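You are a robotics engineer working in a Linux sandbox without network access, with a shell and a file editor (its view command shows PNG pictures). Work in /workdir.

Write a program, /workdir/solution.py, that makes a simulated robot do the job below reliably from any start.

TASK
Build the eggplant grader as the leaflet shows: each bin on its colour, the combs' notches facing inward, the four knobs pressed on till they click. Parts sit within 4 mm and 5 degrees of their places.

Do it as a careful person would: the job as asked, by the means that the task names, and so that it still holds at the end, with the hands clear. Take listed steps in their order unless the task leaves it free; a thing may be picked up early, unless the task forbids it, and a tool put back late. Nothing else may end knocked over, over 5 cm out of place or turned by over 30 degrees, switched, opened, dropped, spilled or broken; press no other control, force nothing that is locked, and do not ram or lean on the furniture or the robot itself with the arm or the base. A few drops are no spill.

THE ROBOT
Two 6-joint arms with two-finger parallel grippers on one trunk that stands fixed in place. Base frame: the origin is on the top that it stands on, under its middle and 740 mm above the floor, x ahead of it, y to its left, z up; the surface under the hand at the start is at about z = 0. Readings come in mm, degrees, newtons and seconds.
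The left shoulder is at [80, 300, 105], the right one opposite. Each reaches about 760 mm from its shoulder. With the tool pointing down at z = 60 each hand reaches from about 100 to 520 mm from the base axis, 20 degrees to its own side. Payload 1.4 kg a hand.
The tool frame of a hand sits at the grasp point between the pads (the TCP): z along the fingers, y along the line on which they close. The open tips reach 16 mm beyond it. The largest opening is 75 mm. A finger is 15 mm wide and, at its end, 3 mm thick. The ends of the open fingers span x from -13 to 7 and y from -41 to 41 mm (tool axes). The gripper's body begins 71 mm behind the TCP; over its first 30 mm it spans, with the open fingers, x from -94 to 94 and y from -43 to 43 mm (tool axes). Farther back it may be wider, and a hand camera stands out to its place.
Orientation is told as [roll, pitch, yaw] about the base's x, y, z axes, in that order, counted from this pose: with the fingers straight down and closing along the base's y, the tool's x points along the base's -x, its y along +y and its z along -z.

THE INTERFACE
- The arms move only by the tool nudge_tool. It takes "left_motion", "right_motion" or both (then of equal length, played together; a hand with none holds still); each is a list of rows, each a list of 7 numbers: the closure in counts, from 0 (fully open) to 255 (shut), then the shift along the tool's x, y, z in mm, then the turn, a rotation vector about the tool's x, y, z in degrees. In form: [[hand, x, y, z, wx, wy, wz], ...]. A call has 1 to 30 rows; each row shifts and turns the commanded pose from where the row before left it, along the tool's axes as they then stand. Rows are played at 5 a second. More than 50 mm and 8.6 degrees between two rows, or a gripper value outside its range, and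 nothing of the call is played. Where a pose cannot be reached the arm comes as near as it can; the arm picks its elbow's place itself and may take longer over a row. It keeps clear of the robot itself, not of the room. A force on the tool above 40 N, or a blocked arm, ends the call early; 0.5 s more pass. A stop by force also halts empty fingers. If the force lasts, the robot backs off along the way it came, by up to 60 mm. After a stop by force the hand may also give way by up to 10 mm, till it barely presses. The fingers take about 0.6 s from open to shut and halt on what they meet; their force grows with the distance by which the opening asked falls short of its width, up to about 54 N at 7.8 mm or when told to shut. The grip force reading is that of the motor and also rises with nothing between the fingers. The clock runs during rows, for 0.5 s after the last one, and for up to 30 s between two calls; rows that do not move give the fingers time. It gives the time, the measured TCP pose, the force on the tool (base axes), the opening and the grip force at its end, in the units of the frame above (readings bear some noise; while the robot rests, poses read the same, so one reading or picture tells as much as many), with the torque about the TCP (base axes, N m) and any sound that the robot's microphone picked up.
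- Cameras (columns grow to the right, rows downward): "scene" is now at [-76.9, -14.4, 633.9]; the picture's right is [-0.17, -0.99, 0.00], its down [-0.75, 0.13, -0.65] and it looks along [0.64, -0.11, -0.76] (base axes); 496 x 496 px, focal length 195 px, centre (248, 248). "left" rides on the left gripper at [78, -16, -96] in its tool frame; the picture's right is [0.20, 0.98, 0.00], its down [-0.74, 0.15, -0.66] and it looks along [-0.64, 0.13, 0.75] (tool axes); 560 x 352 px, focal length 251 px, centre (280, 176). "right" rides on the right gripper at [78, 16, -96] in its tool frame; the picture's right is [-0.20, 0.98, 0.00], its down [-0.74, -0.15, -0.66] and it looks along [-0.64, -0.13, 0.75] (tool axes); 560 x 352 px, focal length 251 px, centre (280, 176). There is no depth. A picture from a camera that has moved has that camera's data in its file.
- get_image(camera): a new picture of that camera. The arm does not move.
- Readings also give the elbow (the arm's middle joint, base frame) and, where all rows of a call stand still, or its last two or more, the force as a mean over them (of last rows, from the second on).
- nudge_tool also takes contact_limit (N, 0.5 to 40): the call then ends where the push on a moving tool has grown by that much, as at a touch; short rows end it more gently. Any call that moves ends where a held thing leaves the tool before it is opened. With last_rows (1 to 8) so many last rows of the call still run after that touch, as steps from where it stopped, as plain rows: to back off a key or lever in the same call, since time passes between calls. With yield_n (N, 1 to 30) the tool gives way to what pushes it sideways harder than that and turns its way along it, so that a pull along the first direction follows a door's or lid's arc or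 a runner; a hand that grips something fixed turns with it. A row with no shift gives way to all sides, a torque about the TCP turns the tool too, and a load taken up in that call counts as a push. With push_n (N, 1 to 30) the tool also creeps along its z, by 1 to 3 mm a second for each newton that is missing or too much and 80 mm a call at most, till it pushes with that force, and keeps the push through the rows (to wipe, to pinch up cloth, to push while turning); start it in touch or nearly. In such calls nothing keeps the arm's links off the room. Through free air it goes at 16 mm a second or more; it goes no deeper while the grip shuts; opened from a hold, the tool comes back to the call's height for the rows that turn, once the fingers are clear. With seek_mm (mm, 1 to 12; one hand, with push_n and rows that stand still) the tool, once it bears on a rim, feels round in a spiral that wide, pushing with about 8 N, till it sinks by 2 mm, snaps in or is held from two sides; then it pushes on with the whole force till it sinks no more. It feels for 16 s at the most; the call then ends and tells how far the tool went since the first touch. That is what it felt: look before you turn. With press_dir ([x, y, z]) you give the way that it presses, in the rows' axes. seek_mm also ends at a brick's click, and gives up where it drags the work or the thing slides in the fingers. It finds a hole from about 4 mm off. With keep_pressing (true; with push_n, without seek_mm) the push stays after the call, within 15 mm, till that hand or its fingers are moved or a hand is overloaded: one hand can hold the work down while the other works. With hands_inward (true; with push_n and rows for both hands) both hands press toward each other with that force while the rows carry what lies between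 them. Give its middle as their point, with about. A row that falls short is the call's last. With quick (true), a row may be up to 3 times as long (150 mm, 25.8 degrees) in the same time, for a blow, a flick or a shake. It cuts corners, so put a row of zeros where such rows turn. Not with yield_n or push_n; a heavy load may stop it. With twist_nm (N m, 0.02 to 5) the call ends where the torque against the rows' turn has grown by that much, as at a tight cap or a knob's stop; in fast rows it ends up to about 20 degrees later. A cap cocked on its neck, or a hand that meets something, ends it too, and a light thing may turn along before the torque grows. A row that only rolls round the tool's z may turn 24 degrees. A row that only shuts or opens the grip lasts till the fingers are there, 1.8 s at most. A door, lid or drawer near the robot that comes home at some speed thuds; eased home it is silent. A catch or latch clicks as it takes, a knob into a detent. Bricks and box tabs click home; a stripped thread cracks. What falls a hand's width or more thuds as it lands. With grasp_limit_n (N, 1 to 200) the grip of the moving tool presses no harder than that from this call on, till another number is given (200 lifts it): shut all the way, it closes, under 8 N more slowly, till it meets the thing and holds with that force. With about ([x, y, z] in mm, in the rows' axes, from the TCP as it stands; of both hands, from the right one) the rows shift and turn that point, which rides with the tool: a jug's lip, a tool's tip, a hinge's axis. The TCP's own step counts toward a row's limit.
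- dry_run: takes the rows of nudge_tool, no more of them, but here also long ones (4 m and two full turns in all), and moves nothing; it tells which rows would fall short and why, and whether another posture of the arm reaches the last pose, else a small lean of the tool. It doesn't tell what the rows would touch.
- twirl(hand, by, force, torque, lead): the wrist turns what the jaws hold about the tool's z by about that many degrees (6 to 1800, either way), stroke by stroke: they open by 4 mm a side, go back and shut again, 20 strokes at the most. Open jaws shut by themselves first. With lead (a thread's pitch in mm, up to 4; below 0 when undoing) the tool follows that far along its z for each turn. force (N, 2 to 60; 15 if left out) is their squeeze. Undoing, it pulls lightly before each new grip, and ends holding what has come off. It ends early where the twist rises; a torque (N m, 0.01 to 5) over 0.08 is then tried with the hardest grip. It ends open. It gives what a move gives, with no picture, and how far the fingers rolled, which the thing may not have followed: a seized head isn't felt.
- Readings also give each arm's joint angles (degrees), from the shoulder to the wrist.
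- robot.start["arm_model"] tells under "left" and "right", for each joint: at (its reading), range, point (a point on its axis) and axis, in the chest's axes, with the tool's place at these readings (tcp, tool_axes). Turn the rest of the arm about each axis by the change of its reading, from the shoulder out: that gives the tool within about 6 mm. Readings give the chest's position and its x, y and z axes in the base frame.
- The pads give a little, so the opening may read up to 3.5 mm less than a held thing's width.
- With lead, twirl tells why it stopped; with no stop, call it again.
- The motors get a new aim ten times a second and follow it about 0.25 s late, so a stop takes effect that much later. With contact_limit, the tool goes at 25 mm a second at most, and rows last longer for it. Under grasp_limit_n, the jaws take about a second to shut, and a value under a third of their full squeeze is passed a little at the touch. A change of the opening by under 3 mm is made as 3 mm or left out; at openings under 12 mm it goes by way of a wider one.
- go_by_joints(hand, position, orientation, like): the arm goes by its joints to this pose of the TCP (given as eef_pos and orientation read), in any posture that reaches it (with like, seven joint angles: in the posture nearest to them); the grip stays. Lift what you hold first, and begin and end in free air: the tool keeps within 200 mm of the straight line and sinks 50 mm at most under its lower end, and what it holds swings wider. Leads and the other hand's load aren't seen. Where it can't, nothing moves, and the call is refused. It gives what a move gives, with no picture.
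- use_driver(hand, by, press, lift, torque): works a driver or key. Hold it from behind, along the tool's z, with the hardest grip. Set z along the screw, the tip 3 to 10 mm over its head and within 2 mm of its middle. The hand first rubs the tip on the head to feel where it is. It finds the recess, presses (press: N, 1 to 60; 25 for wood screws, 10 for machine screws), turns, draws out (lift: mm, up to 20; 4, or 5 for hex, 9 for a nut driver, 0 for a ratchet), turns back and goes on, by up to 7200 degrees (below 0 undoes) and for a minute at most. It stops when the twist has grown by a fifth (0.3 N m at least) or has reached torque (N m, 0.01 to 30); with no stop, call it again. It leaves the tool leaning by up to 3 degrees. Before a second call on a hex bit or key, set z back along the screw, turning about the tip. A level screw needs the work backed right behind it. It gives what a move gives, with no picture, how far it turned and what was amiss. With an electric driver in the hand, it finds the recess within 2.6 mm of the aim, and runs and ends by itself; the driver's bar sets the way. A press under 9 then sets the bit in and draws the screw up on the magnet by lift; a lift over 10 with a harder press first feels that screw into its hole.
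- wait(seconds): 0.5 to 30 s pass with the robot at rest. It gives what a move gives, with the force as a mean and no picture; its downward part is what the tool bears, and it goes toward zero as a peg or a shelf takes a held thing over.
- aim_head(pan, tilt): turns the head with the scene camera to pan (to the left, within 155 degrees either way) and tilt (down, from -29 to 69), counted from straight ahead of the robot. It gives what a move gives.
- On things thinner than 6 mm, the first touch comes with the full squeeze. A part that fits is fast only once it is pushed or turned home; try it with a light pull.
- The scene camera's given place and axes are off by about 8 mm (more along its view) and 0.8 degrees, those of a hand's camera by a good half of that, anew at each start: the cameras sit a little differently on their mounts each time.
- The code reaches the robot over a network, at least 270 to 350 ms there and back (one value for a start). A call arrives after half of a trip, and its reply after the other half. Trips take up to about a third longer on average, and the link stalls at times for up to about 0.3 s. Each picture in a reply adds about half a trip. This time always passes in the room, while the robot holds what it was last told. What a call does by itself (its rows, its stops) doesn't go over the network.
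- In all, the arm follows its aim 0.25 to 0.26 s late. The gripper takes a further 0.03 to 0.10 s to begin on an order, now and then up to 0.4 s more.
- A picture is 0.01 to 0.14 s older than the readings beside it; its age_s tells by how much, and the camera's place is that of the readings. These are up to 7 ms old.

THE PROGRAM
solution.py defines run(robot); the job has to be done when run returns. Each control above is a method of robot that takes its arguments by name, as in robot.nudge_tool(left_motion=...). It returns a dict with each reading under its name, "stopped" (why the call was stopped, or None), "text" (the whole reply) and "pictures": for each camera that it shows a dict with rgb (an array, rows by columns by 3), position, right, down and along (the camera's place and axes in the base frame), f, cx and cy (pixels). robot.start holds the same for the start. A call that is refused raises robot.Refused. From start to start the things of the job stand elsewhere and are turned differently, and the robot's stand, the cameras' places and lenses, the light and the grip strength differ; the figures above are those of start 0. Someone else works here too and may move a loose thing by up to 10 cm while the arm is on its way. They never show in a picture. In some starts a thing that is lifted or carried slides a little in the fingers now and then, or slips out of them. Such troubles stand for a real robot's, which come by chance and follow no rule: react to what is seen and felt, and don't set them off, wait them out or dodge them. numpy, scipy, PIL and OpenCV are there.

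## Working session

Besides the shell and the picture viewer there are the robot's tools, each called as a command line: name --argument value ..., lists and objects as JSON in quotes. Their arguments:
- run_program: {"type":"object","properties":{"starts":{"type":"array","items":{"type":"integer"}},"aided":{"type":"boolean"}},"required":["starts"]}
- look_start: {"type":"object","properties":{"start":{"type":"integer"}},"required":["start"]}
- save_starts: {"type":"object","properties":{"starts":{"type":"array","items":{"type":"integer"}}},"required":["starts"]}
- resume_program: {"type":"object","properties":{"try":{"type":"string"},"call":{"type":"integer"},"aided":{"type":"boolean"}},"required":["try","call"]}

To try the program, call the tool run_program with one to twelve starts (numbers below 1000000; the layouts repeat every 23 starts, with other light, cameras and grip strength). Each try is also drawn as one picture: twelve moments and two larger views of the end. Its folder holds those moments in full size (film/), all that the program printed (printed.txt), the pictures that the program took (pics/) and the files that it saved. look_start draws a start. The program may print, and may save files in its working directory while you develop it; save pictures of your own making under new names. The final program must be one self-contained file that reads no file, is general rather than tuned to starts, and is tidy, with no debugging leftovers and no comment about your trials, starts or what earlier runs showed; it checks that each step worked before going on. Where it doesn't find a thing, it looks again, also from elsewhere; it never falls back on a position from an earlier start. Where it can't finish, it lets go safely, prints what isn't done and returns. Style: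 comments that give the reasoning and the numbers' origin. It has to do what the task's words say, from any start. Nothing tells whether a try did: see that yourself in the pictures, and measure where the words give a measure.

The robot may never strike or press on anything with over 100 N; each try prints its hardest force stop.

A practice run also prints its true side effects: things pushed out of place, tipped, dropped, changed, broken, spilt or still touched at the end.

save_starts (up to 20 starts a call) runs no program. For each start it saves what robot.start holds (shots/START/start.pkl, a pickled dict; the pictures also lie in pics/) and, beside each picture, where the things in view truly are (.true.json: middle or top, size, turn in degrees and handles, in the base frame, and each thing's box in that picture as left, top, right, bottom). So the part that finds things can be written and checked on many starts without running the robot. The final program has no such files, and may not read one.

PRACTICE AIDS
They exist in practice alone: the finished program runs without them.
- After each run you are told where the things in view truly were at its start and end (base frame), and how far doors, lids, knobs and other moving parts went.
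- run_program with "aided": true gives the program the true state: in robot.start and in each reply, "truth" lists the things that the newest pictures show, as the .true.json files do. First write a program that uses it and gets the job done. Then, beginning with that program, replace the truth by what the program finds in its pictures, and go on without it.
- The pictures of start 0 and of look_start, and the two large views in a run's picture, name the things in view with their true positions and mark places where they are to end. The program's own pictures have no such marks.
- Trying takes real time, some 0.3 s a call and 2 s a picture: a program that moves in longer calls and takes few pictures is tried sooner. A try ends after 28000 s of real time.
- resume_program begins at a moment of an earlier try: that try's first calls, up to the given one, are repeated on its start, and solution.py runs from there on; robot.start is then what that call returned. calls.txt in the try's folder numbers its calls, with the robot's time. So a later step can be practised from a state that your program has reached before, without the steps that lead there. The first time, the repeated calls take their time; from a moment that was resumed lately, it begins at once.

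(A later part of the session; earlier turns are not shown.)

```bash
cd /workdir; cat dev/p10_kin.py dev/p50_arm.py
```

```text
from collections import namedtuple
from contextlib import contextmanager, suppress
from functools import lru_cache, partial

import numpy as np
import cv2
from scipy.linalg import block_diag
from scipy.ndimage import gaussian_filter1d
from scipy.optimize import linear_sum_assignment
from scipy.sparse.csgraph import dijkstra
from scipy.spatial import ConvexHull
from scipy.spatial.distance import cdist
from scipy.spatial.transform import Rotation

# ---------------------------------------------------------------------------
# Poses (4 x 4 matrices, mm) and the arms' kinematics
# ---------------------------------------------------------------------------

DOWN = np.diag([-1.0, 1.0, -1.0])      # the tool's axes at orientation [0, 0, 0]
UP = np.array([0.0, 0.0, 1.0])
HANDS = ("left", "right")


def rot(axis, degrees):
    """Rotation matrix about "x", "y", "z" or a unit vector."""
    if isinstance(axis, str):
        axis = np.eye(3)["xyz".index(axis)]
    return turn(np.asarray(axis, float) * degrees)


def pose(p=(0, 0, 0), R=None):
    T = np.eye(4)
    T[:3, 3] = p
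    if R is not None:
        T[:3, :3] = R
    return T


def flat(x, y, yaw, z=0.0):
    """Pose of a thing that stands level."""
    return pose((x, y, z), rot("z", yaw))


def inv(T):
    return pose(-T[:3, :3].T @ T[:3, 3], T[:3, :3].T)


def apply(T, points):
    return np.asarray(points, float) @ T[:3, :3].T + T[:3, 3]


def shifted(T, d):
    """T moved by d along the axes of the frame that T is given in."""
    return pose(T[:3, 3] + d, T[:3, :3])


def rotvec(R):
    """Rotation vector in degrees."""
    if np.trace(R) < 2.9:
        return np.degrees(Rotation.from_matrix(R).as_rotvec())
    v = np.array([R[2, 1] - R[1, 2], R[0, 2] - R[2, 0], R[1, 0] - R[0, 1]]) / 2      # far quicker
    return np.degrees(v * (1 + v @ v / 6 + 0.075 * (v @ v) ** 2))


def turn(v):
    """Rotation matrix of a rotation vector in degrees."""
    return cv2.Rodrigues(np.radians(np.array(v, float)))[0]


def twist(v):
    """Pose from a shift (mm) and a rotation vector (degrees)."""
    return pose(v[:3], turn(v[3:6]))


def untwist(T):
    return np.r_[T[:3, 3], rotvec(T[:3, :3])]


def gap(A, B):
    """Distance (mm) and angle (degrees) between two poses."""
    return np.linalg.norm(A[:3, 3] - B[:3, 3]), np.linalg.norm(rotvec(A[:3, :3].T @ B[:3, :3]))


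def blend(A, B, s):
    """The pose a share s of the straight way from A to B."""
    R = A[:3, :3] @ turn(s * rotvec(A[:3, :3].T @ B[:3, :3]))
    return pose(A[:3, 3] + s * (B[:3, 3] - A[:3, 3]), R)


def yaw_of(T):
    return np.degrees(np.arctan2(T[1, 0], T[0, 0]))


def wrap(a, period=360.0):
    return (a + period / 2) % period - period / 2


def unit(v):
    return v / np.maximum(np.linalg.norm(v, axis=-1, keepdims=True), 1e-12)


def tool_pose(p, yaw=0.0, lean=0.0, roll=0.0):
    """Tool at p whose fingers lean forward by lean, forward being the direction yaw."""
    return pose(p, rot("z", yaw) @ rot("y", -lean) @ rot("x", roll) @ DOWN)


# Link lengths and ranges from robot.start["arm_model"].  Joint angles are kept as the right arm
# reads them; the left arm reads joints 1, 5 and 6 mirrored.
ARM_AXIS = {"left": np.array([60.0, 300.0, 0.0]), "right": np.array([60.0, -300.0, 0.0])}
SHOULDER = (20.0, 105.0)               # out from the arm's upright axis, and height
UPPER_ARM = 264.0
FOREARM = np.hypot(245.0, 60.0)
FOREARM_KINK = np.degrees(np.arctan2(60.0, 245.0))
WRIST_DROP = 74.0                      # joint 4 to where joints 5 and 6 cross
WRIST_TO_TCP = np.array([44.0, 0.0, 166.3])
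Q_LOW = np.array([-140.0, -88.0, 2.0, -88.0, 2.0, -118.0])
Q_HIGH = np.array([140.0, 118.0, 175.0, 88.0, 178.0, 118.0])


def read_joints(reading, hand):
    q = np.array(reading[hand + "_joint angles"], float)[[0, 1, 3, 4, 5, 6]]
    if hand == "left":
        q = q * [-1, 1, 1, 1, -1, -1] + [0, 0, 0, 0, 180, 0]
    return q


def _turns(axis, degrees):
    """Rotation matrices about a coordinate axis (0, 1, 2) for an array of angles."""
    a = np.radians(np.asarray(degrees, float))
    R = np.zeros(a.shape + (3, 3))
    i, j = (axis + 1) % 3, (axis + 2) % 3
    R[..., axis, axis] = 1
    R[..., i, i] = R[..., j, j] = np.cos(a)
    R[..., j, i] = np.sin(a)
    R[..., i, j] = -np.sin(a)
    return R


def chain(hand, q):
    """Tool pose, a point on each joint's axis and each axis, for joint angles (..., 6)."""
    q = np.asarray(q, float)
    R1 = _turns(2, q[..., 0])
    R2 = R1 @ _turns(1, q[..., 1])
    R3 = R2 @ _turns(1, q[..., 2] - 90)
    R4 = R3 @ _turns(1, q[..., 3] - 90)
    R5 = R4 @ _turns(0, 90 - q[..., 4])
    R6 = R5 @ _turns(2, -q[..., 5]) @ DOWN
    foot = ARM_AXIS[hand] + 0 * R1[..., 0]
    shoulder = foot + R1 @ np.array([SHOULDER[0], 0, SHOULDER[1]])
    elbow = shoulder + R2[..., 2] * UPPER_ARM
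    wrist = elbow + R3 @ np.array([245.0, 0, 60.0])
    cross = wrist - R4[..., 2] * WRIST_DROP
    T = np.zeros(q.shape[:-1] + (4, 4))
    T[..., :3, :3] = R6
    T[..., :3, 3] = cross + R6 @ WRIST_TO_TCP
    T[..., 3, 3] = 1
    points = np.stack([foot, shoulder, elbow, wrist, cross, cross], -2)
    axes = np.stack([R1[..., 2], R1[..., 1], R1[..., 1], R1[..., 1], -R4[..., 0], -R5[..., 2]], -2)
    return T, points, axes


def fk(hand, q):
    return chain(hand, q)[0]


def ik(hand, T):
    """Joint angles (elbow up) for tool poses (..., 4, 4); NaN where the arm is too short."""
    R = T[..., :3, :3]
    cross = T[..., :3, 3] - R @ WRIST_TO_TCP - ARM_AXIS[hand]
    q1 = np.degrees(np.arctan2(cross[..., 1], cross[..., 0]))
    M = _turns(2, -q1) @ R @ DOWN      # = Ry(pitch) Rx(90 - q5) Rz(-q6)
    q5 = 90 + np.degrees(np.arcsin(np.clip(M[..., 1, 2], -1, 1)))
    pitch = np.arctan2(M[..., 0, 2], M[..., 2, 2])
    q6 = -np.degrees(np.arctan2(M[..., 1, 0], M[..., 1, 1]))
    out = np.hypot(cross[..., 0], cross[..., 1]) + WRIST_DROP * np.sin(pitch) - SHOULDER[0]
    up = cross[..., 2] + WRIST_DROP * np.cos(pitch) - SHOULDER[1]
    span = np.hypot(out, up)
    with np.errstate(invalid="ignore"):
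        bend = np.arccos((span ** 2 - UPPER_ARM ** 2 - FOREARM ** 2) / (2 * UPPER_ARM * FOREARM))
    q2 = np.degrees(np.arctan2(out, up)
                    - np.arctan2(FOREARM * np.sin(bend), UPPER_ARM + FOREARM * np.cos(bend)))
    q3 = np.degrees(bend) + FOREARM_KINK
    q4 = 180 + np.degrees(pitch) - q2 - q3
    return np.stack([q1, q2, q3, q4, q5, q6], -1)


def joint_room(q):
    """Degrees left to the nearest joint stop, or to a stretched elbow; -99 if out of reach."""
    low = np.maximum(Q_LOW, [-140, -50, FOREARM_KINK + 14, -88, 20, -118])
    high = np.minimum(Q_HIGH, [140, 100, 165, 88, 160, 118])
    return np.nan_to_num(np.minimum(q - low, high - q).min(-1), nan=-99.0)


def read_pose(reading, hand):
    R = Rotation.from_euler("xyz", reading[hand + "_orientation"], degrees=True).as_matrix()
    return pose(reading[hand + "_eef_pos"], R @ DOWN)


# ---------------------------------------------------------------------------
# An arm: where its tool truly is, and how to get it somewhere
# ---------------------------------------------------------------------------

# The true joint angles differ from the read ones (degrees; from pictures of a known board) by
JOINT_OFFSET = [2.0, 2.0, 2.0, 3.0, 2.5, 3.0]        # a fixed amount,
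SAG = np.array([0, 0.06, 0.16, 0.15, 0.4, 0.4])      # this much for each N m of weight,
DRIFT = np.array([0.15, 0.15, 0.2, 0.25, 0.2, 0.25])  # a rest that changes with the posture,
PLAY = np.array([0.12, 0.03, 0.03, 0.04, 0.06, 0.08])  # and backlash, anew after each move.
LINK_MASSES = (1.4, 1.0, 0.5, 0.9)                   # kg: upper arm, forearm, wrist, hand
FRICTION_LAG = [0.2, 0.35, 0.35, 0.4, 0.3, 0.3]      # degrees that a joint trails its command
STIFFNESS = np.radians([80, 80, 80, 10, 10, 10])     # N m a degree, from pressing on the table
SLIP = np.array([1, 0.1, 1, 0.2, 1, 0.2])            # a held thing slides along the pads (tool axes)


def weight_moments(hand, q):
    """Moment of the arm's own weight about each joint (N m)."""
    T, points, axes = chain(hand, q)
    centres = [points[1:3].mean(0), points[2:4].mean(0), points[3], apply(T, (-44, 0, -110))]
    moments = np.zeros(6)
    for centre, mass, last in zip(centres, LINK_MASSES, (1, 2, 3, 5)):
        about = np.cross(centre - points, -9.81e-3 * mass * UP)
        moments[:last + 1] += (about * axes).sum(1)[:last + 1]
    return moments


class Arm:
    """Joint angles are the true ones unless they are called read."""

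    def __init__(self, robot, belief, hand, on_reply):
        self.robot, self.belief, self.name, self.on_reply = robot, belief, hand, on_reply
        self.picture = Picture(robot.start["pictures"][hand])
        self.command = read_pose(robot.start, hand)
        self.command_known = False
        self.given_mount = inv(self.command) @ self.picture.camera
        self.read = read_joints(robot.start, hand)
        self.closure = 0
        self.held = None
        self.offset = belief.add(JOINT_OFFSET)
        self.sag = belief.add(0.6 * SAG + 0.03)
        self.foot = belief.add([4, 4, 5, 0.8, 0.8, 0])
        self.drift = belief.add(DRIFT)
        self.play = belief.add(PLAY)
        self.tool = belief.add([0.7, 0.7, 1.5, 0.15, 0.15, 0.15])
        self.mount = belief.add([3, 3, 6, 0.5, 0.5, 0.5])        # as the interface tells
        self.lead = np.zeros(6)                                  # what the command needs on top
        self.lag = np.array(FRICTION_LAG)
        self.push = np.zeros(3)                                  # the force that the fingers are to exert
        self.note(robot.start)

    # --- where it is

    def note(self, reading):
        self._note_pose(read_pose(reading, self.name), read_joints(reading, self.name))
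        self.width = reading[self.name + "_width"]
        self.force = np.array(reading[self.name + "_wrist_force"], float)

    def note_picture(self, picture):
        self.picture = picture
        self._note_pose(picture.camera @ inv(self.given_mount), self.read)

    def _note_pose(self, T, otherwise):
        read = ik(self.name, T)                                  # finer than the angles' own reading
        if np.isnan(read).any():
            read = otherwise
        moved = np.abs(read - self.read).max()
        if moved > 0.2:
            self.belief.fade(self.drift, np.exp(-(moved / 40) ** 1.5), DRIFT)
            self.belief.fade(self.play, np.exp(-moved), PLAY)
            if self.held:
                self.held.loosen(SLIP * min(0.08 + 0.02 * moved, 0.6))
        self.read, self.moments = read, weight_moments(self.name, read)

    def error(self, x, moments):
        return x[self.offset] + x[self.drift] + x[self.play] + (SAG + x[self.sag]) * moments

    def joints(self, x=None):
        return self.read + self.error(self.belief.x if x is None else x, self.moments)

    def flange(self, x=None):
        return twist((self.belief.x if x is None else x)[self.tool])

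    def root(self, x=None):
        axis = pose(ARM_AXIS[self.name])
        return axis @ twist((self.belief.x if x is None else x)[self.foot]) @ inv(axis)

    def pose(self, x=None):
        return self.root(x) @ fk(self.name, self.joints(x)) @ self.flange(x)

    def chain(self, q):
        """As chain(), with all that is known about this arm."""
        root, (T, points, axes) = self.root(), chain(self.name, q)
        return root @ T @ self.flange(), apply(root, points), axes @ root[:3, :3].T

    def lens(self, x=None):
        """The camera in the tool's axes."""
        return self.given_mount @ twist((self.belief.x if x is None else x)[self.mount])

    def camera(self, x=None):
        return self.pose(x) @ self.lens(x)

    def used(self):
        return np.r_[self.offset, self.sag, self.foot, self.drift, self.play, self.tool, self.mount]

    def shake(self, share=1.0):
        self.belief.loosen(self.drift, share * DRIFT)

    def solve(self, T):
        return ik(self.name, inv(self.root()) @ T @ inv(self.flange()))

    def opening(self):
        return round(4 * float(self.width)) / 4

    @contextmanager
    def imagined_at(self, q):
        """For as long as this lasts, believe that the joints are at q."""
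        read, self.read = self.read, self.read + q - self.joints()
        try:
            yield
        finally:
            self.read = read

    def balls(self):
        """Balls that cover the arm as it stands, in the base frame: links first, fingers last."""
        hand = hand_balls(self.name, self.opening())
        return np.r_[link_balls(*self.chain(self.joints())[1:]),
                     np.c_[apply(self.pose(), hand[:, :3]), hand[:, 3]]]

    # --- moving

    def _send(self, rows, **options):
        """Play rows; false if they were cut short, when the command is where the tool stopped."""
        for first in range(0, len(rows), 30):
            reply = self.robot.nudge_tool(**{self.name + "_motion": rows[first:first + 30]}, **options)
            self.on_reply(reply)
            self.told = reply["text"]
            if reply["stopped"] or "out of reach" in reply["text"]:
                self.command, self.command_known = read_pose(reply, self.name), False
                return False
        return True

    def _row(self, step=np.eye(4)):
        return [self.closure] + untwist(step).tolist()

    def _giving(self, q):
        """Degrees by which the joints give under the push."""
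        T, points, axes = chain(self.name, q)
        return (np.cross(apply(T, PINCH * UP) - points, self.push) * axes).sum(1) / 1000 / STIFFNESS

    def _follow(self, path, **options):
        """Lead the joints along a path, ahead of it by what friction and load hold them back."""
        rows, before = [], self.joints()
        for q in path:
            read = q - self.error(self.belief.x, weight_moments(self.name, q))
            way = np.tanh((q - before) / 0.1)
            before = np.clip(before, q - 0.5, q + 0.5)
            start, self.command = self.command, fk(self.name, read + self.lead + self.lag * way + self._giving(q))
            shift, angle = gap(start, self.command)
            count = int(max(shift / 45, angle / 8)) + 1          # a row may have 50 mm and 8.6 degrees
            poses = [blend(start, self.command, k / count) for k in range(count + 1)]
            rows += [self._row(inv(a) @ b) for a, b in zip(poses, poses[1:])]
        return self._send(rows + [self._row()] * 2, **options), read - self.read, way

    def _learn(self, short, way):
        if np.abs(short).max() < 3:
            self.lead += 0.45 * short
            self.lag = np.clip(self.lag + 0.1 * short * way, 0.1, 1.2)

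    def _fix_command(self):
        """Rows are steps from the command, so it has to be known; go_by_joints sets it outright."""
        angles = Rotation.from_matrix(self.command[:3, :3] @ DOWN).as_euler("xyz", degrees=True)
        try:
            self.on_reply(self.robot.go_by_joints(hand=self.name, position=self.command[:3, 3].tolist(),
                                                  orientation=angles.tolist()))
            self.command_known = True
        except self.robot.Refused:
            pass

    def run_through(self, corners):
        """Go along straight lines in joint space, through free air."""
        if not self.command_known and len(corners) and self.pose()[2, 3] > 60:
            self._fix_command()
        path, start = [], self.joints()
        for end in corners:
            # Gently off and gently to rest, so that the arm doesn't cut corners or shake its load
            count = int(np.ceil(1.4 * max(sweep(self.name, start, end) / 36, np.abs(end - start).max() / 7)))
            shares = 0.5 - 0.5 * np.cos(np.pi * np.arange(1, count + 2) / (count + 1))
            path += [start + s * (end - start) for s in shares]
            start = end
        done, short, way = self._follow(path)
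        if done:
            self._learn(short, way)
        return done

    def go(self, T, step=10.0, free=True, **options):
        """Take the tool straight to T, by step mm a row.  Unless free, it may be held back."""
        start = self.pose()
        shift, angle = gap(start, T)
        count = int(max(shift / step, angle * 4 / step)) + 1
        path = self.solve(np.array([blend(start, T, k / count) for k in range(1, count + 1)]))
        if joint_room(path).min() < -3:
            return False
        done, short, way = self._follow(path, **options)
        if done and free:
            self._learn(short, way)
        return done

    def settle(self, T, within, tries=4):
        """Go to T, and again while friction leaves the tool farther off than within (mm)."""
        for _ in range(tries):
            if not self.go(T):
                return False
            shift, angle = gap(self.pose(), T)
            if max(shift, 1.5 * angle) < within:
                break
        return True

    def open_to(self, opening):
        closure = int(round(255 * (1 - opening / FULL_OPENING)))
        if closure != self.closure:
            self.closure = closure
            self._send([self._row()] * 3)


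def sweep(hand, a, b):
    """About how far the tool, or what it holds, goes between two sets of joint angles (mm)."""
    T = fk(hand, np.linspace(a, b, 6))
    return sum(shift + 1.5 * angle for shift, angle in map(gap, T, T[1:]))
```

```bash
cd /workdir; cat dev/p85_fitter.py dev/p90_job.py dev/p80_survey.py
```

```text
# ---------------------------------------------------------------------------
# Picking a part up and putting it into its seat
# ---------------------------------------------------------------------------

class Fitter:
    def __init__(self, world, planner, scout):
        self.world, self.planner, self.scout = world, planner, scout

    def install(self, part, seat):
        """Bring a part to its seat, by way of the table if it has to be taken anew."""
        banned = []
        for _ in range(8):
            move = self.planner.move(part, seat, banned)
            if not move:
                raise Mishap(f"the {part.name} cannot be taken to its place")
            if not self.pick(part, move):
                continue
            self.put(part, move.arm, move.seat)
            if move.seat is seat and self.sits(part, seat):
                return
        raise Mishap(f"the {part.name} does not stay in its place")

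    def sits(self, part, seat):
        miss = seat.miss(part.pose())
        if np.abs(miss[:, :2]).max() > 3 or np.abs(miss[:, 2]).max() > 3.5:
            return False
        if seat.T is not None:
            part.rests_at(seat.T, seat.window[0])
        return True

    def pick(self, part, move):
        """Take a part and lift it.  False if it turned out to lie elsewhere."""
        world, scout, arm, grips = self.world, self.scout, move.arm, part.grips
        world.at_work = [part]
        scout.rest(world.other(arm))
        arm.open_to(grips.wide)
        planned = part.pose()
        scout.travel(arm, arm.solve(backed(planned @ move.grasp)))
        for back in (22, 8):
            world.look(arm)
            shift, angle = gap(part.pose(), planned)
            if part.missed or shift > 12 or angle > 6 and part.period > 1:
                return False
            arm.go(backed(part.pose() @ move.grasp, back), step=6)
        arm.settle(part.pose() @ move.grasp, 1.0, tries=3)
        arm.open_to(0)
        if not -5 < arm.width - grips.width < 2:
            raise Mishap(f"the fingers missed the {part.name}")
        self._take_hold(arm, part, move)
        arm.push = grips.weight * UP
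        arm.go(self.planner.way_out(arm, arm.pose(), 30), step=6, free=False)
        world.look(arm)
        return True

    def _take_hold(self, arm, part, move):
        """Believe that the part goes with the hand, squared up between the pads."""
        part.attach(arm, inv(move.alike))
        arm.held, grasp = part, move.alike @ move.grasp
        part.loosen([0.5, 3, 0.5, 2, 0.7, 2])

        def off(x):
            T = part.relative(x) @ grasp
            return np.r_[apply(T, PINCH * UP)[1] / 0.3, T[[0, 2], 1] / np.radians(0.7)]

        self.world.belief.require(off, part.block)

    def _tool_for(self, part, seat, miss):
        return seat.missed_by(miss) @ inv(part.relative())

    def _post_watcher(self, arm, part, seat):
        """Bring the other hand's camera to where it best shows what the arm's own cannot."""
        watcher, planner = self.world.other(arm), self.planner
        now, hover = arm.joints(), seat.stages()[0].hover
        home = self._tool_for(part, seat, 0 * hover)
        busy = [arm.balls()]
        for T in (home, backed(home)):
            with arm.imagined_at(np.where(np.isnan(arm.solve(T)), now, arm.solve(T))):
                busy.append(arm.balls())
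        ends = apply(seat.pose(), seat.points()) + (seat.depth if len(seat.ends) == 1 else 0) * UP
        size = np.ptp(ends, axis=0).max()
        watcher.open_to(15)
        with arm.imagined_at(arm.solve(self._tool_for(part, seat, hover))):
            views = planner.best_views(watcher, [ends.mean(0), ends[0], ends[-1]], (135 + 0.2 * size, 260 + 0.4 * size),
                                       part, seat.ends, arm, others=np.concatenate(busy))
        if not self.scout.visit(watcher, views):
            return []
        # The end that shows better goes in first.
        blur = planner.blur(watcher, part, seat.ends)[:, 0, 0]
        seat.ends = [seat.ends[k] for k in np.argsort(blur)]
        return [watcher]

    def put(self, part, arm, seat):
        world = self.world
        world.at_work = [part] + seat.takers()
        above = self._tool_for(part, seat, seat.stages()[0].hover[:1] * [0, 0, 1])
        self.scout.travel(arm, arm.solve(self.planner.way_out(arm, above, 16)))
        world.look(arm)
        eyes = ([] if seat.roomy else self._post_watcher(arm, part, seat)) + [arm]
        for eye in eyes[:-1]:
            world.look(eye)
        arm.go(self._tool_for(part, seat, seat.stages()[0].hover + 6 * UP), step=5)
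        for eye in eyes[::-1]:
            world.look(eye)
        self._insert(part, arm, seat, eyes[0])
        self._seat(part, arm, seat)
        self._let_go(part, arm, seat)
        for eye in eyes[::-1]:
            world.look(eye)
        arm.go(self.planner.way_out(arm, arm.pose(), 0), free=False)

    def _insert(self, part, arm, seat, eye):
        """Get each end of the part into its opening.

        The wrist is too soft to slide a part about on a rim, so one that lands there is lifted and aimed anew.
        """
        stages = seat.stages()
        hunts = [Hunt(stage.window) for stage in stages]
        end = 0
        for _ in range(16):
            stage, aside = stages[end], np.zeros((len(seat.ends), 3))
            aside[end:, :2] = hunts[end].aim()
            if end and seat.slide:
                arm.go(self._tool_for(part, seat, stage.hover + aside), step=2.5, free=False)
            else:
                self._hover(part, arm, seat, end, stage.hover + aside, eye)
            # The arm gives about 1 mm to the newton, so these few millimetres press only lightly.
            arm.go(self._tool_for(part, seat, stage.sunk + aside), step=2.5, free=False)
            self._touched(part, seat)
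            self.world.look(eye)
            if part.missed:
                raise Mishap(f"the {part.name} is not where the hand should hold it")
            done = seat.ends_in(part.pose())
            if done == len(seat.ends):
                return
            done = min(done, len(stages) - 1)
            if done == end:
                hunts[end].failed((seat.miss(part.pose()) - stage.hover)[end, :2])
            end = done
        raise Mishap(f"the {part.name} does not go into its place")

    def _hover(self, part, arm, seat, end, miss, eye):
        """Hold one end right over its opening.  Friction stops the joints a little differently each time."""
        looked = False
        for count in range(24):
            off = (seat.miss(part.pose()) - miss)[end]
            if max(np.hypot(*off[:2] / seat.window), abs(off[2]) / 3) > 0.4 + 0.02 * count:
                arm.go(self._tool_for(part, seat, miss), step=4)
                looked = False
            elif looked or not seat.parent:
                return
            else:
                self.world.look(eye)
                looked = True

    def _touched(self, part, seat):
        part.loosen(SLIP)
        for taker in seat.takers():
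            taker.loosen(taker.give)

    def _seat(self, part, arm, seat):
        """Lower the part all the way, and keep it in the middle of its play."""
        arm.go(self._tool_for(part, seat, np.zeros((1, 3))), step=3, free=False)
        if np.abs(seat.miss(part.pose())).max() > 1.5:
            arm.go(self._tool_for(part, seat, 2.5 * UP[None]), step=3)
        arm.push = 0 * UP
        arm.go(self._tool_for(part, seat, np.zeros((1, 3))), step=3, free=False)

    def _let_go(self, part, arm, seat):
        arm.open_to(part.grips.loose)
        arm.held = None
        self._touched(part, seat)
        part.attach(seat.parent)
        part.loosen(spread(0.7, 1.0, 0.7, 0.4))
        arm.go(backed(arm.pose(), 30), step=6)


# ---------------------------------------------------------------------------
# The job
# ---------------------------------------------------------------------------

class Job:
    def __init__(self, robot):
        self.world = world = World(robot)
        self.planner = Planner(world)
        self.scout = Scout(world, self.planner)
        self.fitter = Fitter(world, self.planner, self.scout)

        def part(name, shape, grips, colour=None, **search):
            thing = world.add(name, shape, **search)
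            thing.grips, thing.colour = grips, colour
            return thing

        # Big things come first: what is found is masked in the search for the rest.
        self.leaflet = world.add("leaflet", leaflet_shape(), grain=6, period=360)
        self.base = world.add("base", base_shape(), grain=6, period=360)
        self.base.give = spread(0.6, 0, 0, 0.2)
        grips = bin_grips(bin_shape("red"))
        self.bins = [part(f"{colour} bin", bin_shape(colour), grips, colour, grain=5) for colour in CELLS]
        holder = world.add("comb holder", holder_shape(), period=360)
        self.combs = []
        for colour, T in (("green", flat(-27, 0, 0, HOLDER_FLOOR)), ("white", flat(27, 0, 180, HOLDER_FLOOR))):
            shape = comb_shape(colour)
            self.combs.append(part(f"{colour} comb", shape, comb_grips(shape, colour), colour))
            self.combs[-1].put(holder, T, [0.8, 2, 0.2, 0.2, 0.3, 0.4])
            self.combs[-1].give = np.array([0.4, 0.4, 0.05, 0.05, 1.2, 0.2])       # it rocks in its slot
        rack = world.add("rod rest", rack_shape(), grain=3)
        grips = rod_grips(rod_shape())
        self.rods = [part("rod", rod_shape(), grips, grain=3) for _ in RACK_SLOTS]
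        for rod, x in zip(self.rods, RACK_SLOTS):
            rod.put(rack, pose((x, 0, RACK_HEIGHT)), [0.4, 1, 0.2, 0.1, 0.1, 0.2])
        grips = keeper_grips(keeper_shape())
        self.keepers = [part("keeper bar", keeper_shape(), grips, grain=3.5) for _ in range(2)]
        grips = knob_grips(knob_shape())
        self.knobs = [part("knob", knob_shape(), grips, grain=2.5, period=1) for _ in range(4)]

    def prepare(self):
        world, scout = self.world, self.scout
        for arm in world.arms:             # straight up and back from the table
            arm.run_through([REST])
        scout.overview(0.62)
        for thing in (self.leaflet, self.base):
            if not thing.found():
                raise Mishap(f"the {thing.name} is not to be seen")
            thing.confirmed = True
        for arm in world.arms:
            scout.tune(arm, self.base)
        world.look(world.head)
        scout.survey()

    def build(self):
        for step in (self.fit_bins, self.fit_combs, self.fit_rods, self.fit_keepers, self.fit_knobs):
            step()

    def fit_bins(self):
        """From the far end on: each is held by the wall that faces the cells still empty."""
        base = self.base
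        store = np.mean([part.pose()[:3, 3] for part in self.bins], 0)
        for part in self.bins[::1 if apply(inv(base.pose()), store)[0] > 0 else -1]:
            ends = [((0, y, 0), base) for y in (-BIN_FOOT[1], BIN_FOOT[1])]
            seat = Seat(base, flat(CELLS[part.colour], 0, 0, BOARD), RIB_HEIGHT, ends, (2.5, 2.5), lift=BIN_HEIGHT + 15)
            self.fitter.install(part, seat)

    def fit_combs(self):
        for part, side in zip(self.combs, (-1, 1)):
            T = flat(side * SLOT, 0, 90 + 90 * side, BOARD)
            ends = [((0, y, 0), self.base) for y in (-90, 90)]
            self.fitter.install(part, Seat(self.base, T, RAIL_TOP - BOARD, ends, (1.0, 3.0), 2.5))

    def fit_rods(self):
        self.fill([RodSeat(self.base, self.combs, number) for number in range(4)], self.rods)

    def fit_keepers(self):
        self.fill([Seat(comb, pose(COMB_TOP[comb.colour] * UP), PIN_LENGTH, [((0, y, 0), comb) for y in (-PIN, PIN)])
                   for comb in self.combs], self.keepers)

    def fit_knobs(self):
        self.fill([Seat(comb, pose((0, y, COMB_TOP[comb.colour] + KEEPER_HEIGHT)), PIN_LENGTH - KEEPER_HEIGHT,
                        [((0, 0, 0), comb)]) for comb in self.combs for y in (-PIN, PIN)], self.knobs)

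    def fill(self, seats, parts):
        """Put parts that are all alike into seats, the pair that is easiest to reach first."""
        seats, parts = list(seats), list(parts)
        while seats:
            ease = np.array([[self.planner.ease(part, part.pose(), seat) for seat in seats] for part in parts])
            rows, columns = linear_sum_assignment(np.minimum(ease, 20))
            k = ease[rows, columns].argmin()
            self.fitter.install(parts.pop(rows[k]), seats.pop(columns[k]))


# ---------------------------------------------------------------------------
# Getting about, and finding out where everything is
# ---------------------------------------------------------------------------

class Mishap(Exception):
    """A step did not go as planned."""


def resting(arm):
    return np.abs(arm.joints() - REST).max() < 4


class Scout:
    """Moves the arms through free air and looks for things."""

    def __init__(self, world, planner):
        self.world, self.planner = world, planner

    def floor(self):
        """Height up to which things may stand that are not yet found, or that someone has moved."""
        return max([35.0] + [t.shape.high[2] + 10 for t in self.world.things if not t.found()])

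    def travel(self, arm, goal):
        other = self.world.other(arm)
        for _ in range(4):
            corners = self.planner.route(arm, goal, self.floor())
            if corners is None:
                aside = None if other.held or resting(other) else self.planner.route(other, REST, self.floor())
                if aside is None:
                    raise Mishap(f"no free way for the {arm.name} arm")
                other.run_through(aside)
            elif arm.run_through(corners):
                return
            elif arm.held and arm.width < arm.held.grips.width - 5:
                raise Mishap(f"the {arm.held.name} slipped out")
        raise Mishap(f"the {arm.name} arm is blocked")

    def rest(self, arm):
        if not resting(arm):
            self.travel(arm, REST)

    def swing(self, outward):
        """Swing the resting arms outward by so many degrees; they are too high up to meet anything."""
        for arm, side in zip(self.world.arms, (1, -1)):
            arm.run_through([np.r_[side * outward, REST[1:]]])

    def visit(self, arm, views):
        """Go to the first of these views that there is a way to; false if there is none."""
        for q in views[:4]:
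            with suppress(Mishap):
                self.travel(arm, q)
                return True
        return False

    def find_missing(self, eye, least):
        """Search the eye's picture for all that is not yet found; true if nothing is missing then."""
        world = self.world
        for thing in world.things:
            if not thing.parent and not thing.found():
                world.find(eye, thing, least=least)
        return len(world.known()) == len(world.things)

    def overview(self, least):
        """Look over the table with the scene camera, with the arms swung this way and that."""
        world = self.world
        for arm in world.arms:
            self.rest(arm)
        for outward in (65, -25, 30):
            self.swing(outward)
            world.look(world.head)
            if self.find_missing(world.head, least):
                break
        self.swing(0)

    def tune(self, arm, base):
        """Learn how the camera sits on the hand, and from looks at the base how the arm errs."""
        world, planner = self.world, self.planner
        for opening in (FULL_OPENING, 15, 45):
            arm.open_to(opening)
            world.sight_fingers(arm)
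        good = 0
        for _ in range(6):
            # At first the hand may be some centimetres from where it is read.
            target, floor = base.pose()[:3, 3], max(self.floor(), 110 if good else 150)
            if good:
                views = planner.views(arm, target, (300, 420), floor=floor)
                views = views[np.argsort(-np.linalg.norm(views[:8] - arm.joints(), axis=1))]
            else:
                views = planner.best_views(arm, [target], (300, 420), base, [((0, 0, 0), None)], floor=floor)
            if self.visit(arm, views):
                world.snap(arm)
                good += world.align(arm, base) > GOOD_SHARE
            if good == 3:
                return self.rest(arm)
        raise Mishap(f"the {arm.name} hand's camera does not show the base")

    def nearest_first(self, point):
        return sorted(self.world.arms, key=lambda arm: np.linalg.norm(ARM_AXIS[arm.name] - point))

    def look_at(self, point, thing=None, arms=None):
        """Take a picture of a point on the table, or a thing there, from close by.  Gives the arm used."""
        for arm in arms or self.nearest_first(point):
            self.rest(self.world.other(arm))
            floor = max(self.floor(), 60)
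            if thing:
                ends = [(end, None) for end in (thing.shape.low, thing.shape.high)]
                views = self.planner.best_views(arm, [point], (200, 340), thing, ends, floor=floor)
            else:
                views = sorted(self.planner.views(arm, point, (200, 340), floor=floor)[:12],
                               key=lambda q: np.linalg.norm((fk(arm.name, q) @ arm.lens())[:2, 3] - point[:2]))
            if self.visit(arm, views):
                self.world.look(arm)
                return arm
        return None

    def confirm(self, thing):
        """Check from close by what was found from afar; forget it if it is not there."""
        world = self.world
        for _ in range(2):
            family = world.family(thing)
            main = family[len(family) // 2]
            arm = self.look_at(apply(main.pose(), (main.shape.low + main.shape.high) / 2), main)
            if not arm:
                continue
            for other in world.known():
                if not other.parent and not other.confirmed:
                    other.confirmed = world.verify(arm, other)
            self.find_missing(arm, 0.7)
            if thing.confirmed:
                return
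        thing.anchor = None

    def survey(self):
        """Find everything that is not yet found, and confirm it."""
        world = self.world
        spots = [np.array([x, y, 0.0]) for y in (-480, 330, -220, 60) for x in (200, 480)]
        for attempt in range(3 * len(spots) + len(world.things)):
            doubtful = [t for t in world.known() if not t.parent and not t.confirmed]
            if doubtful:
                self.confirm(doubtful[0])
            elif len(world.known()) < len(world.things):
                spots = spots[1:] + spots[:1]
                arm = self.look_at(spots[-1])
                if arm:
                    self.find_missing(arm, 0.65 if attempt < 2 * len(spots) else FOUND_SCORE)
            else:
                return
        raise Mishap("not found: " + ", ".join(t.name for t in world.things if not t.found()))
```

```bash
cd /workdir; cat dev/p60_world.py dev/p40_belief.py
```

```text
# ---------------------------------------------------------------------------
# The world: looking at things and finding them
# ---------------------------------------------------------------------------

TABLE_AREA = ((0, 760), (-720, 580))       # where things are searched for
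FOUND_SCORE = 0.42                         # of a search; a plain view scores 0.7 and more
GOOD_SHARE = 0.55                          # of a thing's edges; a plain view shows 0.7 and more
CLOSE_VIEW = 0.6                           # pixels a mm


class World:
    def __init__(self, robot):
        self.robot = robot
        self.belief = Belief()
        self.head = Head(self.belief, robot.start)
        self.arms = [Arm(robot, self.belief, hand, self.note) for hand in HANDS]
        self.things = []
        self.at_work = []                  # the things that the step under way depends on
        self.stand = stand_shape()
        self.random = np.random.default_rng(0)

    def add(self, *args, **options):
        self.things.append(Thing(self.belief, *args, **options))
        return self.things[-1]

    def note(self, reply):
        for arm in self.arms:
            arm.note(reply)

    def other(self, arm):
        return self.arms[arm is self.arms[0]]

    def known(self):
        return [thing for thing in self.things if thing.found()]

    def family(self, thing):
        return [thing] + [t for child in self.things if child.parent is thing for t in self.family(child)]

    def save(self):
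        return self.belief.x.copy(), self.belief.P.copy(), [(t.parent, t.anchor, t.viewpoints) for t in self.things]

    def restore(self, saved):
        self.belief.x, self.belief.P = saved[0].copy(), saved[1].copy()
        for thing, state in zip(self.things, saved[2]):
            thing.parent, thing.anchor, thing.viewpoints = state

    # --- what a camera should see

    def _owners(self):
        return self.known() + self.arms

    def _shapes(self):
        return [t.shape for t in self.known()] + [gripper_shape(arm.opening()) for arm in self.arms] + [self.stand]

    def _poses(self):
        return np.array([owner.pose() for owner in self._owners()] + [np.eye(4)])

    def _blinds(self, eye):
        """The balls of the arms (up to the hands' bodies) that hide things from a camera, in its axes."""
        balls = np.concatenate([arm.balls()[:LINK_BALLS + 7 * (arm is not eye)] for arm in self.arms])
        balls[:, :3] = apply(inv(eye.camera()), balls[:, :3])
        return balls[np.linalg.norm(balls[:, :3], axis=1) > balls[:, 3] + 10]

    def numbers(self, things):
        owners = self._owners()
        return [owners.index(t) for t in things]

    def outline(self, eye, things):
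        return Outline(eye.picture, list(zip(self._shapes(), inv(eye.camera()) @ self._poses())),
                       self.numbers(things), self._blinds(eye))

    def magnification(self, eye, T):
        """Pixels a mm for a thing at T."""
        return eye.picture.f / np.linalg.norm(eye.camera()[:3, 3] - T[:3, 3])

    def _viewpoint(self, eye, thing):
        return (inv(thing.pose()) @ eye.camera())[:3, 3]

    def _novelty(self, eye, thing):
        """Pictures from the same side err alike, so each further one is worth less."""
        here = self._viewpoint(eye, thing)
        return 1 / (1 + sum(np.linalg.norm(here - there) < 25 for there in thing.viewpoints[-12:])) ** 0.8

    # --- measuring

    def snap(self, eye):
        eye.note_picture(Picture(self.robot.get_image(camera=eye.name)["pictures"][eye.name]))

    def measure(self, eye, things, blur=12.0, guess=None):
        """Fit things to the eye's picture and believe it.  Gives support(things), as of a Fit.

        guess(place, size) may tell where the fit begins; place(w) is the first thing's pose in the camera.
        """
        belief, wanted, poses = self.belief, self.numbers(things), self._poses()
        moving = list(things) + [eye] * (eye in self.arms)

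        def place(x):
            poses[self.numbers(moving)] = [owner.pose(x) for owner in moving]
            return inv(eye.camera(x)) @ poses

        before = place(belief.x)
        D = belief.directions(lambda x: np.concatenate([difference(*pair) for pair in
                                                        zip(place(x)[wanted], before[wanted])]), uses(eye, *things))
        w = guess(lambda v: place(belief.x + D @ v)[wanted[0]], D.shape[1]) if guess else np.zeros(D.shape[1])
        worth = np.zeros(len(poses))
        worth[wanted] = [1.0 if thing is eye else self._novelty(eye, thing) for thing in things]
        fit = Fit(eye.picture, self._shapes(), worth, self._blinds(eye), lambda v: place(belief.x + D @ v), w, blur)
        belief.take(D, fit.w, fit.cov)
        return lambda some=things: fit.support(self.numbers(some))

    def best_of(self, attempts, least, enough=0.85):
        """Make attempts, each from the present belief, and keep the one that gives the most.

        Gives that much.  If it is no more than least, the belief stays as it was.
        """
        saved = best = self.save()
        most = 0.0
        for attempt in attempts:
            value = attempt()
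            if value > max(most, least):
                best = self.save()
            most = max(most, value)
            self.restore(saved)
            if most > enough:
                break
        self.restore(best)
        return most

    def sight_fingers(self, arm):
        """Learn from the fingers in a picture how the hand's camera sits on its mount."""
        def attempt():
            return self.measure(arm, [arm], 8.0, lambda _, size: 0.9 * self.random.normal(size=size))()[1]

        self.snap(arm)
        return self.best_of([attempt] * 8, GOOD_SHARE) > GOOD_SHARE

    def align(self, eye, thing):
        """Measure a thing that may lie far from where the picture should show it.  Gives its share."""
        def attempt():
            count, share = self.measure(eye, family, 6.0, lambda place, size: best_guess(
                eye.picture, self._marks(thing), place, size, self.random))()
            return share * (count >= 10)

        family = self.family(thing)
        return self.best_of([attempt] * 3, GOOD_SHARE, 0.7)

    def look(self, eye):
        self.snap(eye)
        self.study(eye)

    def study(self, eye):
        """Learn from the eye's picture about all things in it, and notice those that have moved."""
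        known = self.known()
        if not known:
            return
        counts = np.bincount(self.outline(eye, known).body, minlength=len(known))
        for thing in known:
            thing.seen = False
        things = [t for t, count in zip(known, counts) if count >= 10]
        if not things:
            return
        saved = self.save()
        support = self.measure(eye, things)
        if support()[1] < GOOD_SHARE:              # perhaps it is the camera that is elsewhere
            first = self.save()
            self.restore(saved)
            eye.shake(4)
            shaken, second = self.save(), self.measure(eye, things)
            if second()[1] > support()[1] + 0.1:
                support, saved = second, shaken
            else:
                self.restore(first)
        shares = {t: support([t]) for t in things}
        doubtful = [t for t in things if shares[t][1] < GOOD_SHARE]
        if doubtful:
            self.restore(saved)
            if len(doubtful) < len(things):
                self.measure(eye, [t for t in things if t not in doubtful])
        for thing in things:
            count, share = shares[thing]
            close = self.magnification(eye, thing.pose()) > CLOSE_VIEW
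            if thing in doubtful and thing in self.at_work and count >= 10 and close:
                share = self._look_closer(eye, thing)
            thing.seen = share > 0.45 and count >= 10
            thing.missed = share < 0.3 and count >= 20 and close or thing.missed and not thing.seen
            if thing.seen:
                thing.viewpoints.append(self._viewpoint(eye, thing))

    def _look_closer(self, eye, thing):
        """Try whether a thing has slipped or been moved.  Gives the share of its edges found."""
        def loosened(what, unsure):
            what.loosen(unsure)
            return self.measure(eye, self.family(what))()[1] - 0.12

        def searched():
            return self.find(eye, root, reach=150) - 0.15

        root = thing
        while isinstance(root.parent, Thing):
            root = root.parent
        attempts = [lambda: self.measure(eye, [thing])()[1]]
        if thing.parent:
            attempts.append(lambda: loosened(thing, 5 * SLIP if thing.parent in self.arms else spread(4, 3, 2, 2)))
        if not root.parent:
            attempts += [lambda: loosened(root, spread(5, 0, 0, 3)), searched]
        return self.best_of(attempts, 0.4, GOOD_SHARE)

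    # --- searching

    def _marks(self, thing):
        """The marks of a thing and of what lies on it, in its axes."""
        marks = [(paint, heights, *np.array(pair, float)) for paint, heights, *pair in thing.shape.marks]
        return marks + [(paint, heights, *apply(child.relative(), pair)) for child in self.things
                        if child.parent is thing for paint, heights, *pair in self._marks(child)]

    def _hidden(self, eye, family):
        """Gives hidden(paint, height): the pixels where other things may hide or mimic such a mark."""
        picture, to_camera = eye.picture, inv(eye.camera())
        robot = np.zeros((picture.height, picture.width), np.uint8)
        for ball in self._blinds(eye):
            if ball[2] > ball[3] / 2:
                cv2.fillConvexPoly(robot, picture.silhouette(ball[:3] + ball[3] * BALL_CORNERS), 1)
        owners = self.known() + [None] * 3
        solids = [(owner, paint, apply(T, corners))
                  for owner, shape, T in zip(owners, self._shapes(), self._poses()) if owner not in family
                  for corners, paint in zip(shape.corners, shape.paints)]

        def hidden(paint, height):
            mask = robot.copy()
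            for owner, other, corners in solids:
                if owner is None or TONE[other] == TONE[PAINT[paint]] or corners[:, 2].max() > height + 15:
                    seen = apply(to_camera, corners)
                    if seen[:, 2].max() > 10:
                        cv2.fillConvexPoly(mask, picture.silhouette(seen), 1)
            return cv2.dilate(mask, np.ones((5, 5), np.uint8)) > 0

        return hidden

    def candidates(self, eye, thing, reach=None):
        """Search the eye's picture for a thing on the table, with what lies on it: [(score, pose)]."""
        height = -thing.shape.low[2]
        marks = [(paint, heights, on + height * UP, beside + height * UP) for paint, heights, on, beside in self._marks(thing)]
        area = [(c - reach, c + reach) for c in thing.pose()[:2, 3]] if reach else TABLE_AREA
        peaks = search(eye.picture, eye.camera(), marks, self._hidden(eye, self.family(thing)), area,
                       thing.grain, thing.period)
        return [(score, flat(x, y, yaw, height)) for score, x, y, yaw in peaks]

    def find(self, eye, thing, reach=None, least=FOUND_SCORE):
        """Search for a thing, and believe the place that shows most of its edges.  Gives that share, or 0."""
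        def attempt(score, T):
            thing.put(None, T, spread(15, 0.1, 0.05, 6))
            blur = max(2.0, 1.5 * thing.grain * self.magnification(eye, T))
            count, share = self.measure(eye, self.family(thing), blur)()
            return (share - (peaks[0][0] - score)) * (count >= 8)

        peaks = self.candidates(eye, thing, reach)
        share = self.best_of([partial(attempt, *peak) for peak in peaks if peak[0] > least], 0.5)
        if share <= 0.5:
            return 0.0
        thing.seen, thing.missed = True, False
        return share

    def verify(self, eye, thing):
        """Whether the eye's picture shows a thing well and whole enough to be sure of it, at or near its place."""
        family = self.family(thing)
        ends = apply(inv(eye.camera()) @ thing.pose(), thing.shape.hull()[::2])
        if self.magnification(eye, thing.pose()) < CLOSE_VIEW or eye.picture.inside(eye.picture.project(ends)).mean() < 0.5:
            return False

        def as_believed():
            count, share = self.measure(eye, family)()
            return (share + 0.03) * (count >= 10)

        return self.best_of([as_believed, lambda: self.find(eye, thing, reach=80)], GOOD_SHARE) > GOOD_SHARE


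# ---------------------------------------------------------------------------
# What is believed: one Kalman filter over the arms' errors and the things' poses
# ---------------------------------------------------------------------------

class Belief:
    """Mean x and covariance P.  Functions of x come with the entries that they use."""

    def __init__(self):
        self.x, self.P = np.zeros(0), np.zeros((0, 0))

    def add(self, spread):
        block = len(self.x) + np.arange(len(spread))
        self.x = np.r_[self.x, np.zeros(len(spread))]
        self.P = block_diag(self.P, np.diag(np.square(spread)))
        return block

    def loosen(self, block, spread):
        self.P[block, block] += np.square(spread)

    def fade(self, block, keep, spread):
        """Forget all but a share of what is known beyond the block's usual spread."""
        self.x[block] *= keep
        self.P[block] *= keep
        self.P[:, block] *= keep
        self.loosen(block, np.sqrt(1 - keep ** 2) * np.asarray(spread))

    def slopes(self, function, used):
        def of_used(values):
            x = self.x.copy()
            x[used] = values
            return function(x)

        A = np.zeros((len(function(self.x)), len(self.x)))
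        A[:, used] = jacobian(of_used, self.x[used])
        return A

    def covariance(self, function, used):
        A = self.slopes(function, used)
        return A @ self.P @ A.T

    def directions(self, function, used):
        """Columns D such that x + D w, with w of unit spread, covers all that function can tell."""
        A = self.slopes(function, used)
        values, vectors = np.linalg.eigh(A @ self.P @ A.T)
        return self.P @ A.T @ vectors[:, values > 1e-5] / np.sqrt(values[values > 1e-5])

    def take(self, D, w, cov):
        self.x = self.x + D @ w
        self.P = self.P - D @ (np.eye(len(w)) - cov) @ D.T

    def require(self, function, used):
        """Learn that function(x) is 0, give or take 1."""
        D = self.directions(function, used)
        w = np.zeros(D.shape[1])
        for _ in range(3):
            J = jacobian(lambda v: function(self.x + D @ v), w)
            H = J.T @ J + np.eye(len(w))
            w = w - np.linalg.solve(H, J.T @ function(self.x + D @ w) + w)
        self.take(D, w, np.linalg.inv(H))


def spread(across, up, tilt, yaw):
    """Spreads of a pose (mm, degrees) for a parent whose z is up."""
    return np.array([across, across, up, tilt, tilt, yaw], float)


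def difference(A, B):
    """Shift and turn from pose B to pose A, along the axes that both are given in."""
    return np.r_[A[:3, 3] - B[:3, 3], rotvec(A[:3, :3] @ B[:3, :3].T)]


class Thing:
    """Something whose pose is believed relative to its parent: a thing, a hand, or the table (None)."""

    def __init__(self, belief, name, shape, grain=4.0, period=180.0):
        self.belief, self.name, self.shape = belief, name, shape
        self.grain, self.period = grain, period      # step of a search for it; its yaw's period
        self.block = belief.add(np.zeros(6))
        self.parent = self.anchor = None
        self.give = np.zeros(6)                      # how far it may move at a light touch
        self.seen = False                            # whether the newest picture showed it there
        self.missed = False                          # whether a picture showed that it is not there
        self.confirmed = False                       # whether a hand's camera has shown it there
        self.viewpoints = []                         # from where it was seen lately, in its axes

    def found(self):
        return self.anchor is not None and (not isinstance(self.parent, Thing) or self.parent.found())

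    def relative(self, x=None):
        v = (self.belief.x if x is None else x)[self.block]
        return pose(self.anchor[:3, 3] + v[:3], turn(v[3:]) @ self.anchor[:3, :3])

    def pose(self, x=None):
        return self.parent.pose(x) @ self.relative(x) if self.parent else self.relative(x)

    def used(self):
        return np.r_[self.block, self.parent.used()] if self.parent else self.block

    def put(self, parent, T, unsure):
        self.parent, self.anchor, self.viewpoints = parent, T, []
        self.belief.fade(self.block, 0.0, unsure)

    def attach(self, parent, turned=np.eye(4)):
        """Change the parent (and the own axes, for ones that look alike), keeping what is known."""
        def relative(x):
            return (inv(parent.pose(x)) if parent else np.eye(4)) @ self.pose(x) @ turned

        belief, anchor = self.belief, relative(self.belief.x)
        F = np.eye(len(belief.x))
        F[self.block] = belief.slopes(lambda x: difference(relative(x), anchor), uses(self, parent))
        belief.P = F @ belief.P @ F.T
        belief.x[self.block] = 0
        self.parent, self.anchor, self.viewpoints = parent, anchor, []

    def loosen(self, unsure):
        self.belief.loosen(self.block, unsure)

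    def rests_at(self, place, play):
        """Learn that it stands level on its parent, within so many mm of a place."""
        def off(x):
            T = self.relative(x)
            return np.r_[(T - place)[:3, 3] / [play, play, 0.15], T[:2, 2] / np.radians(0.1)]

        self.belief.require(off, self.block)


def uses(*owners):
    return np.unique(np.concatenate([owner.used() for owner in owners if owner]))


class Head:
    """The scene camera."""

    name = "scene"

    def __init__(self, belief, start):
        self.belief = belief
        self.picture = Picture(start["pictures"]["scene"])
        self.mount = belief.add([6, 6, 9, 0.8, 0.8, 0.8])          # as the interface tells
        self.play = belief.add(np.zeros(6))
        self.trunk = belief.add([6, 6, 0, 0, 0, 2.5])              # the arms' frame is a little off the head's

    def note_picture(self, picture):
        self.picture = picture

    def camera(self, x=None):
        x = self.belief.x if x is None else x
        return twist(x[self.trunk]) @ self.picture.camera @ twist(x[self.mount] + x[self.play])

    def used(self):
        return np.r_[self.mount, self.play, self.trunk]

    def shake(self, share=1.0):
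        self.belief.fade(self.play, 0.0, share * np.array([1, 1, 1, 0.2, 0.2, 0.2]))
```

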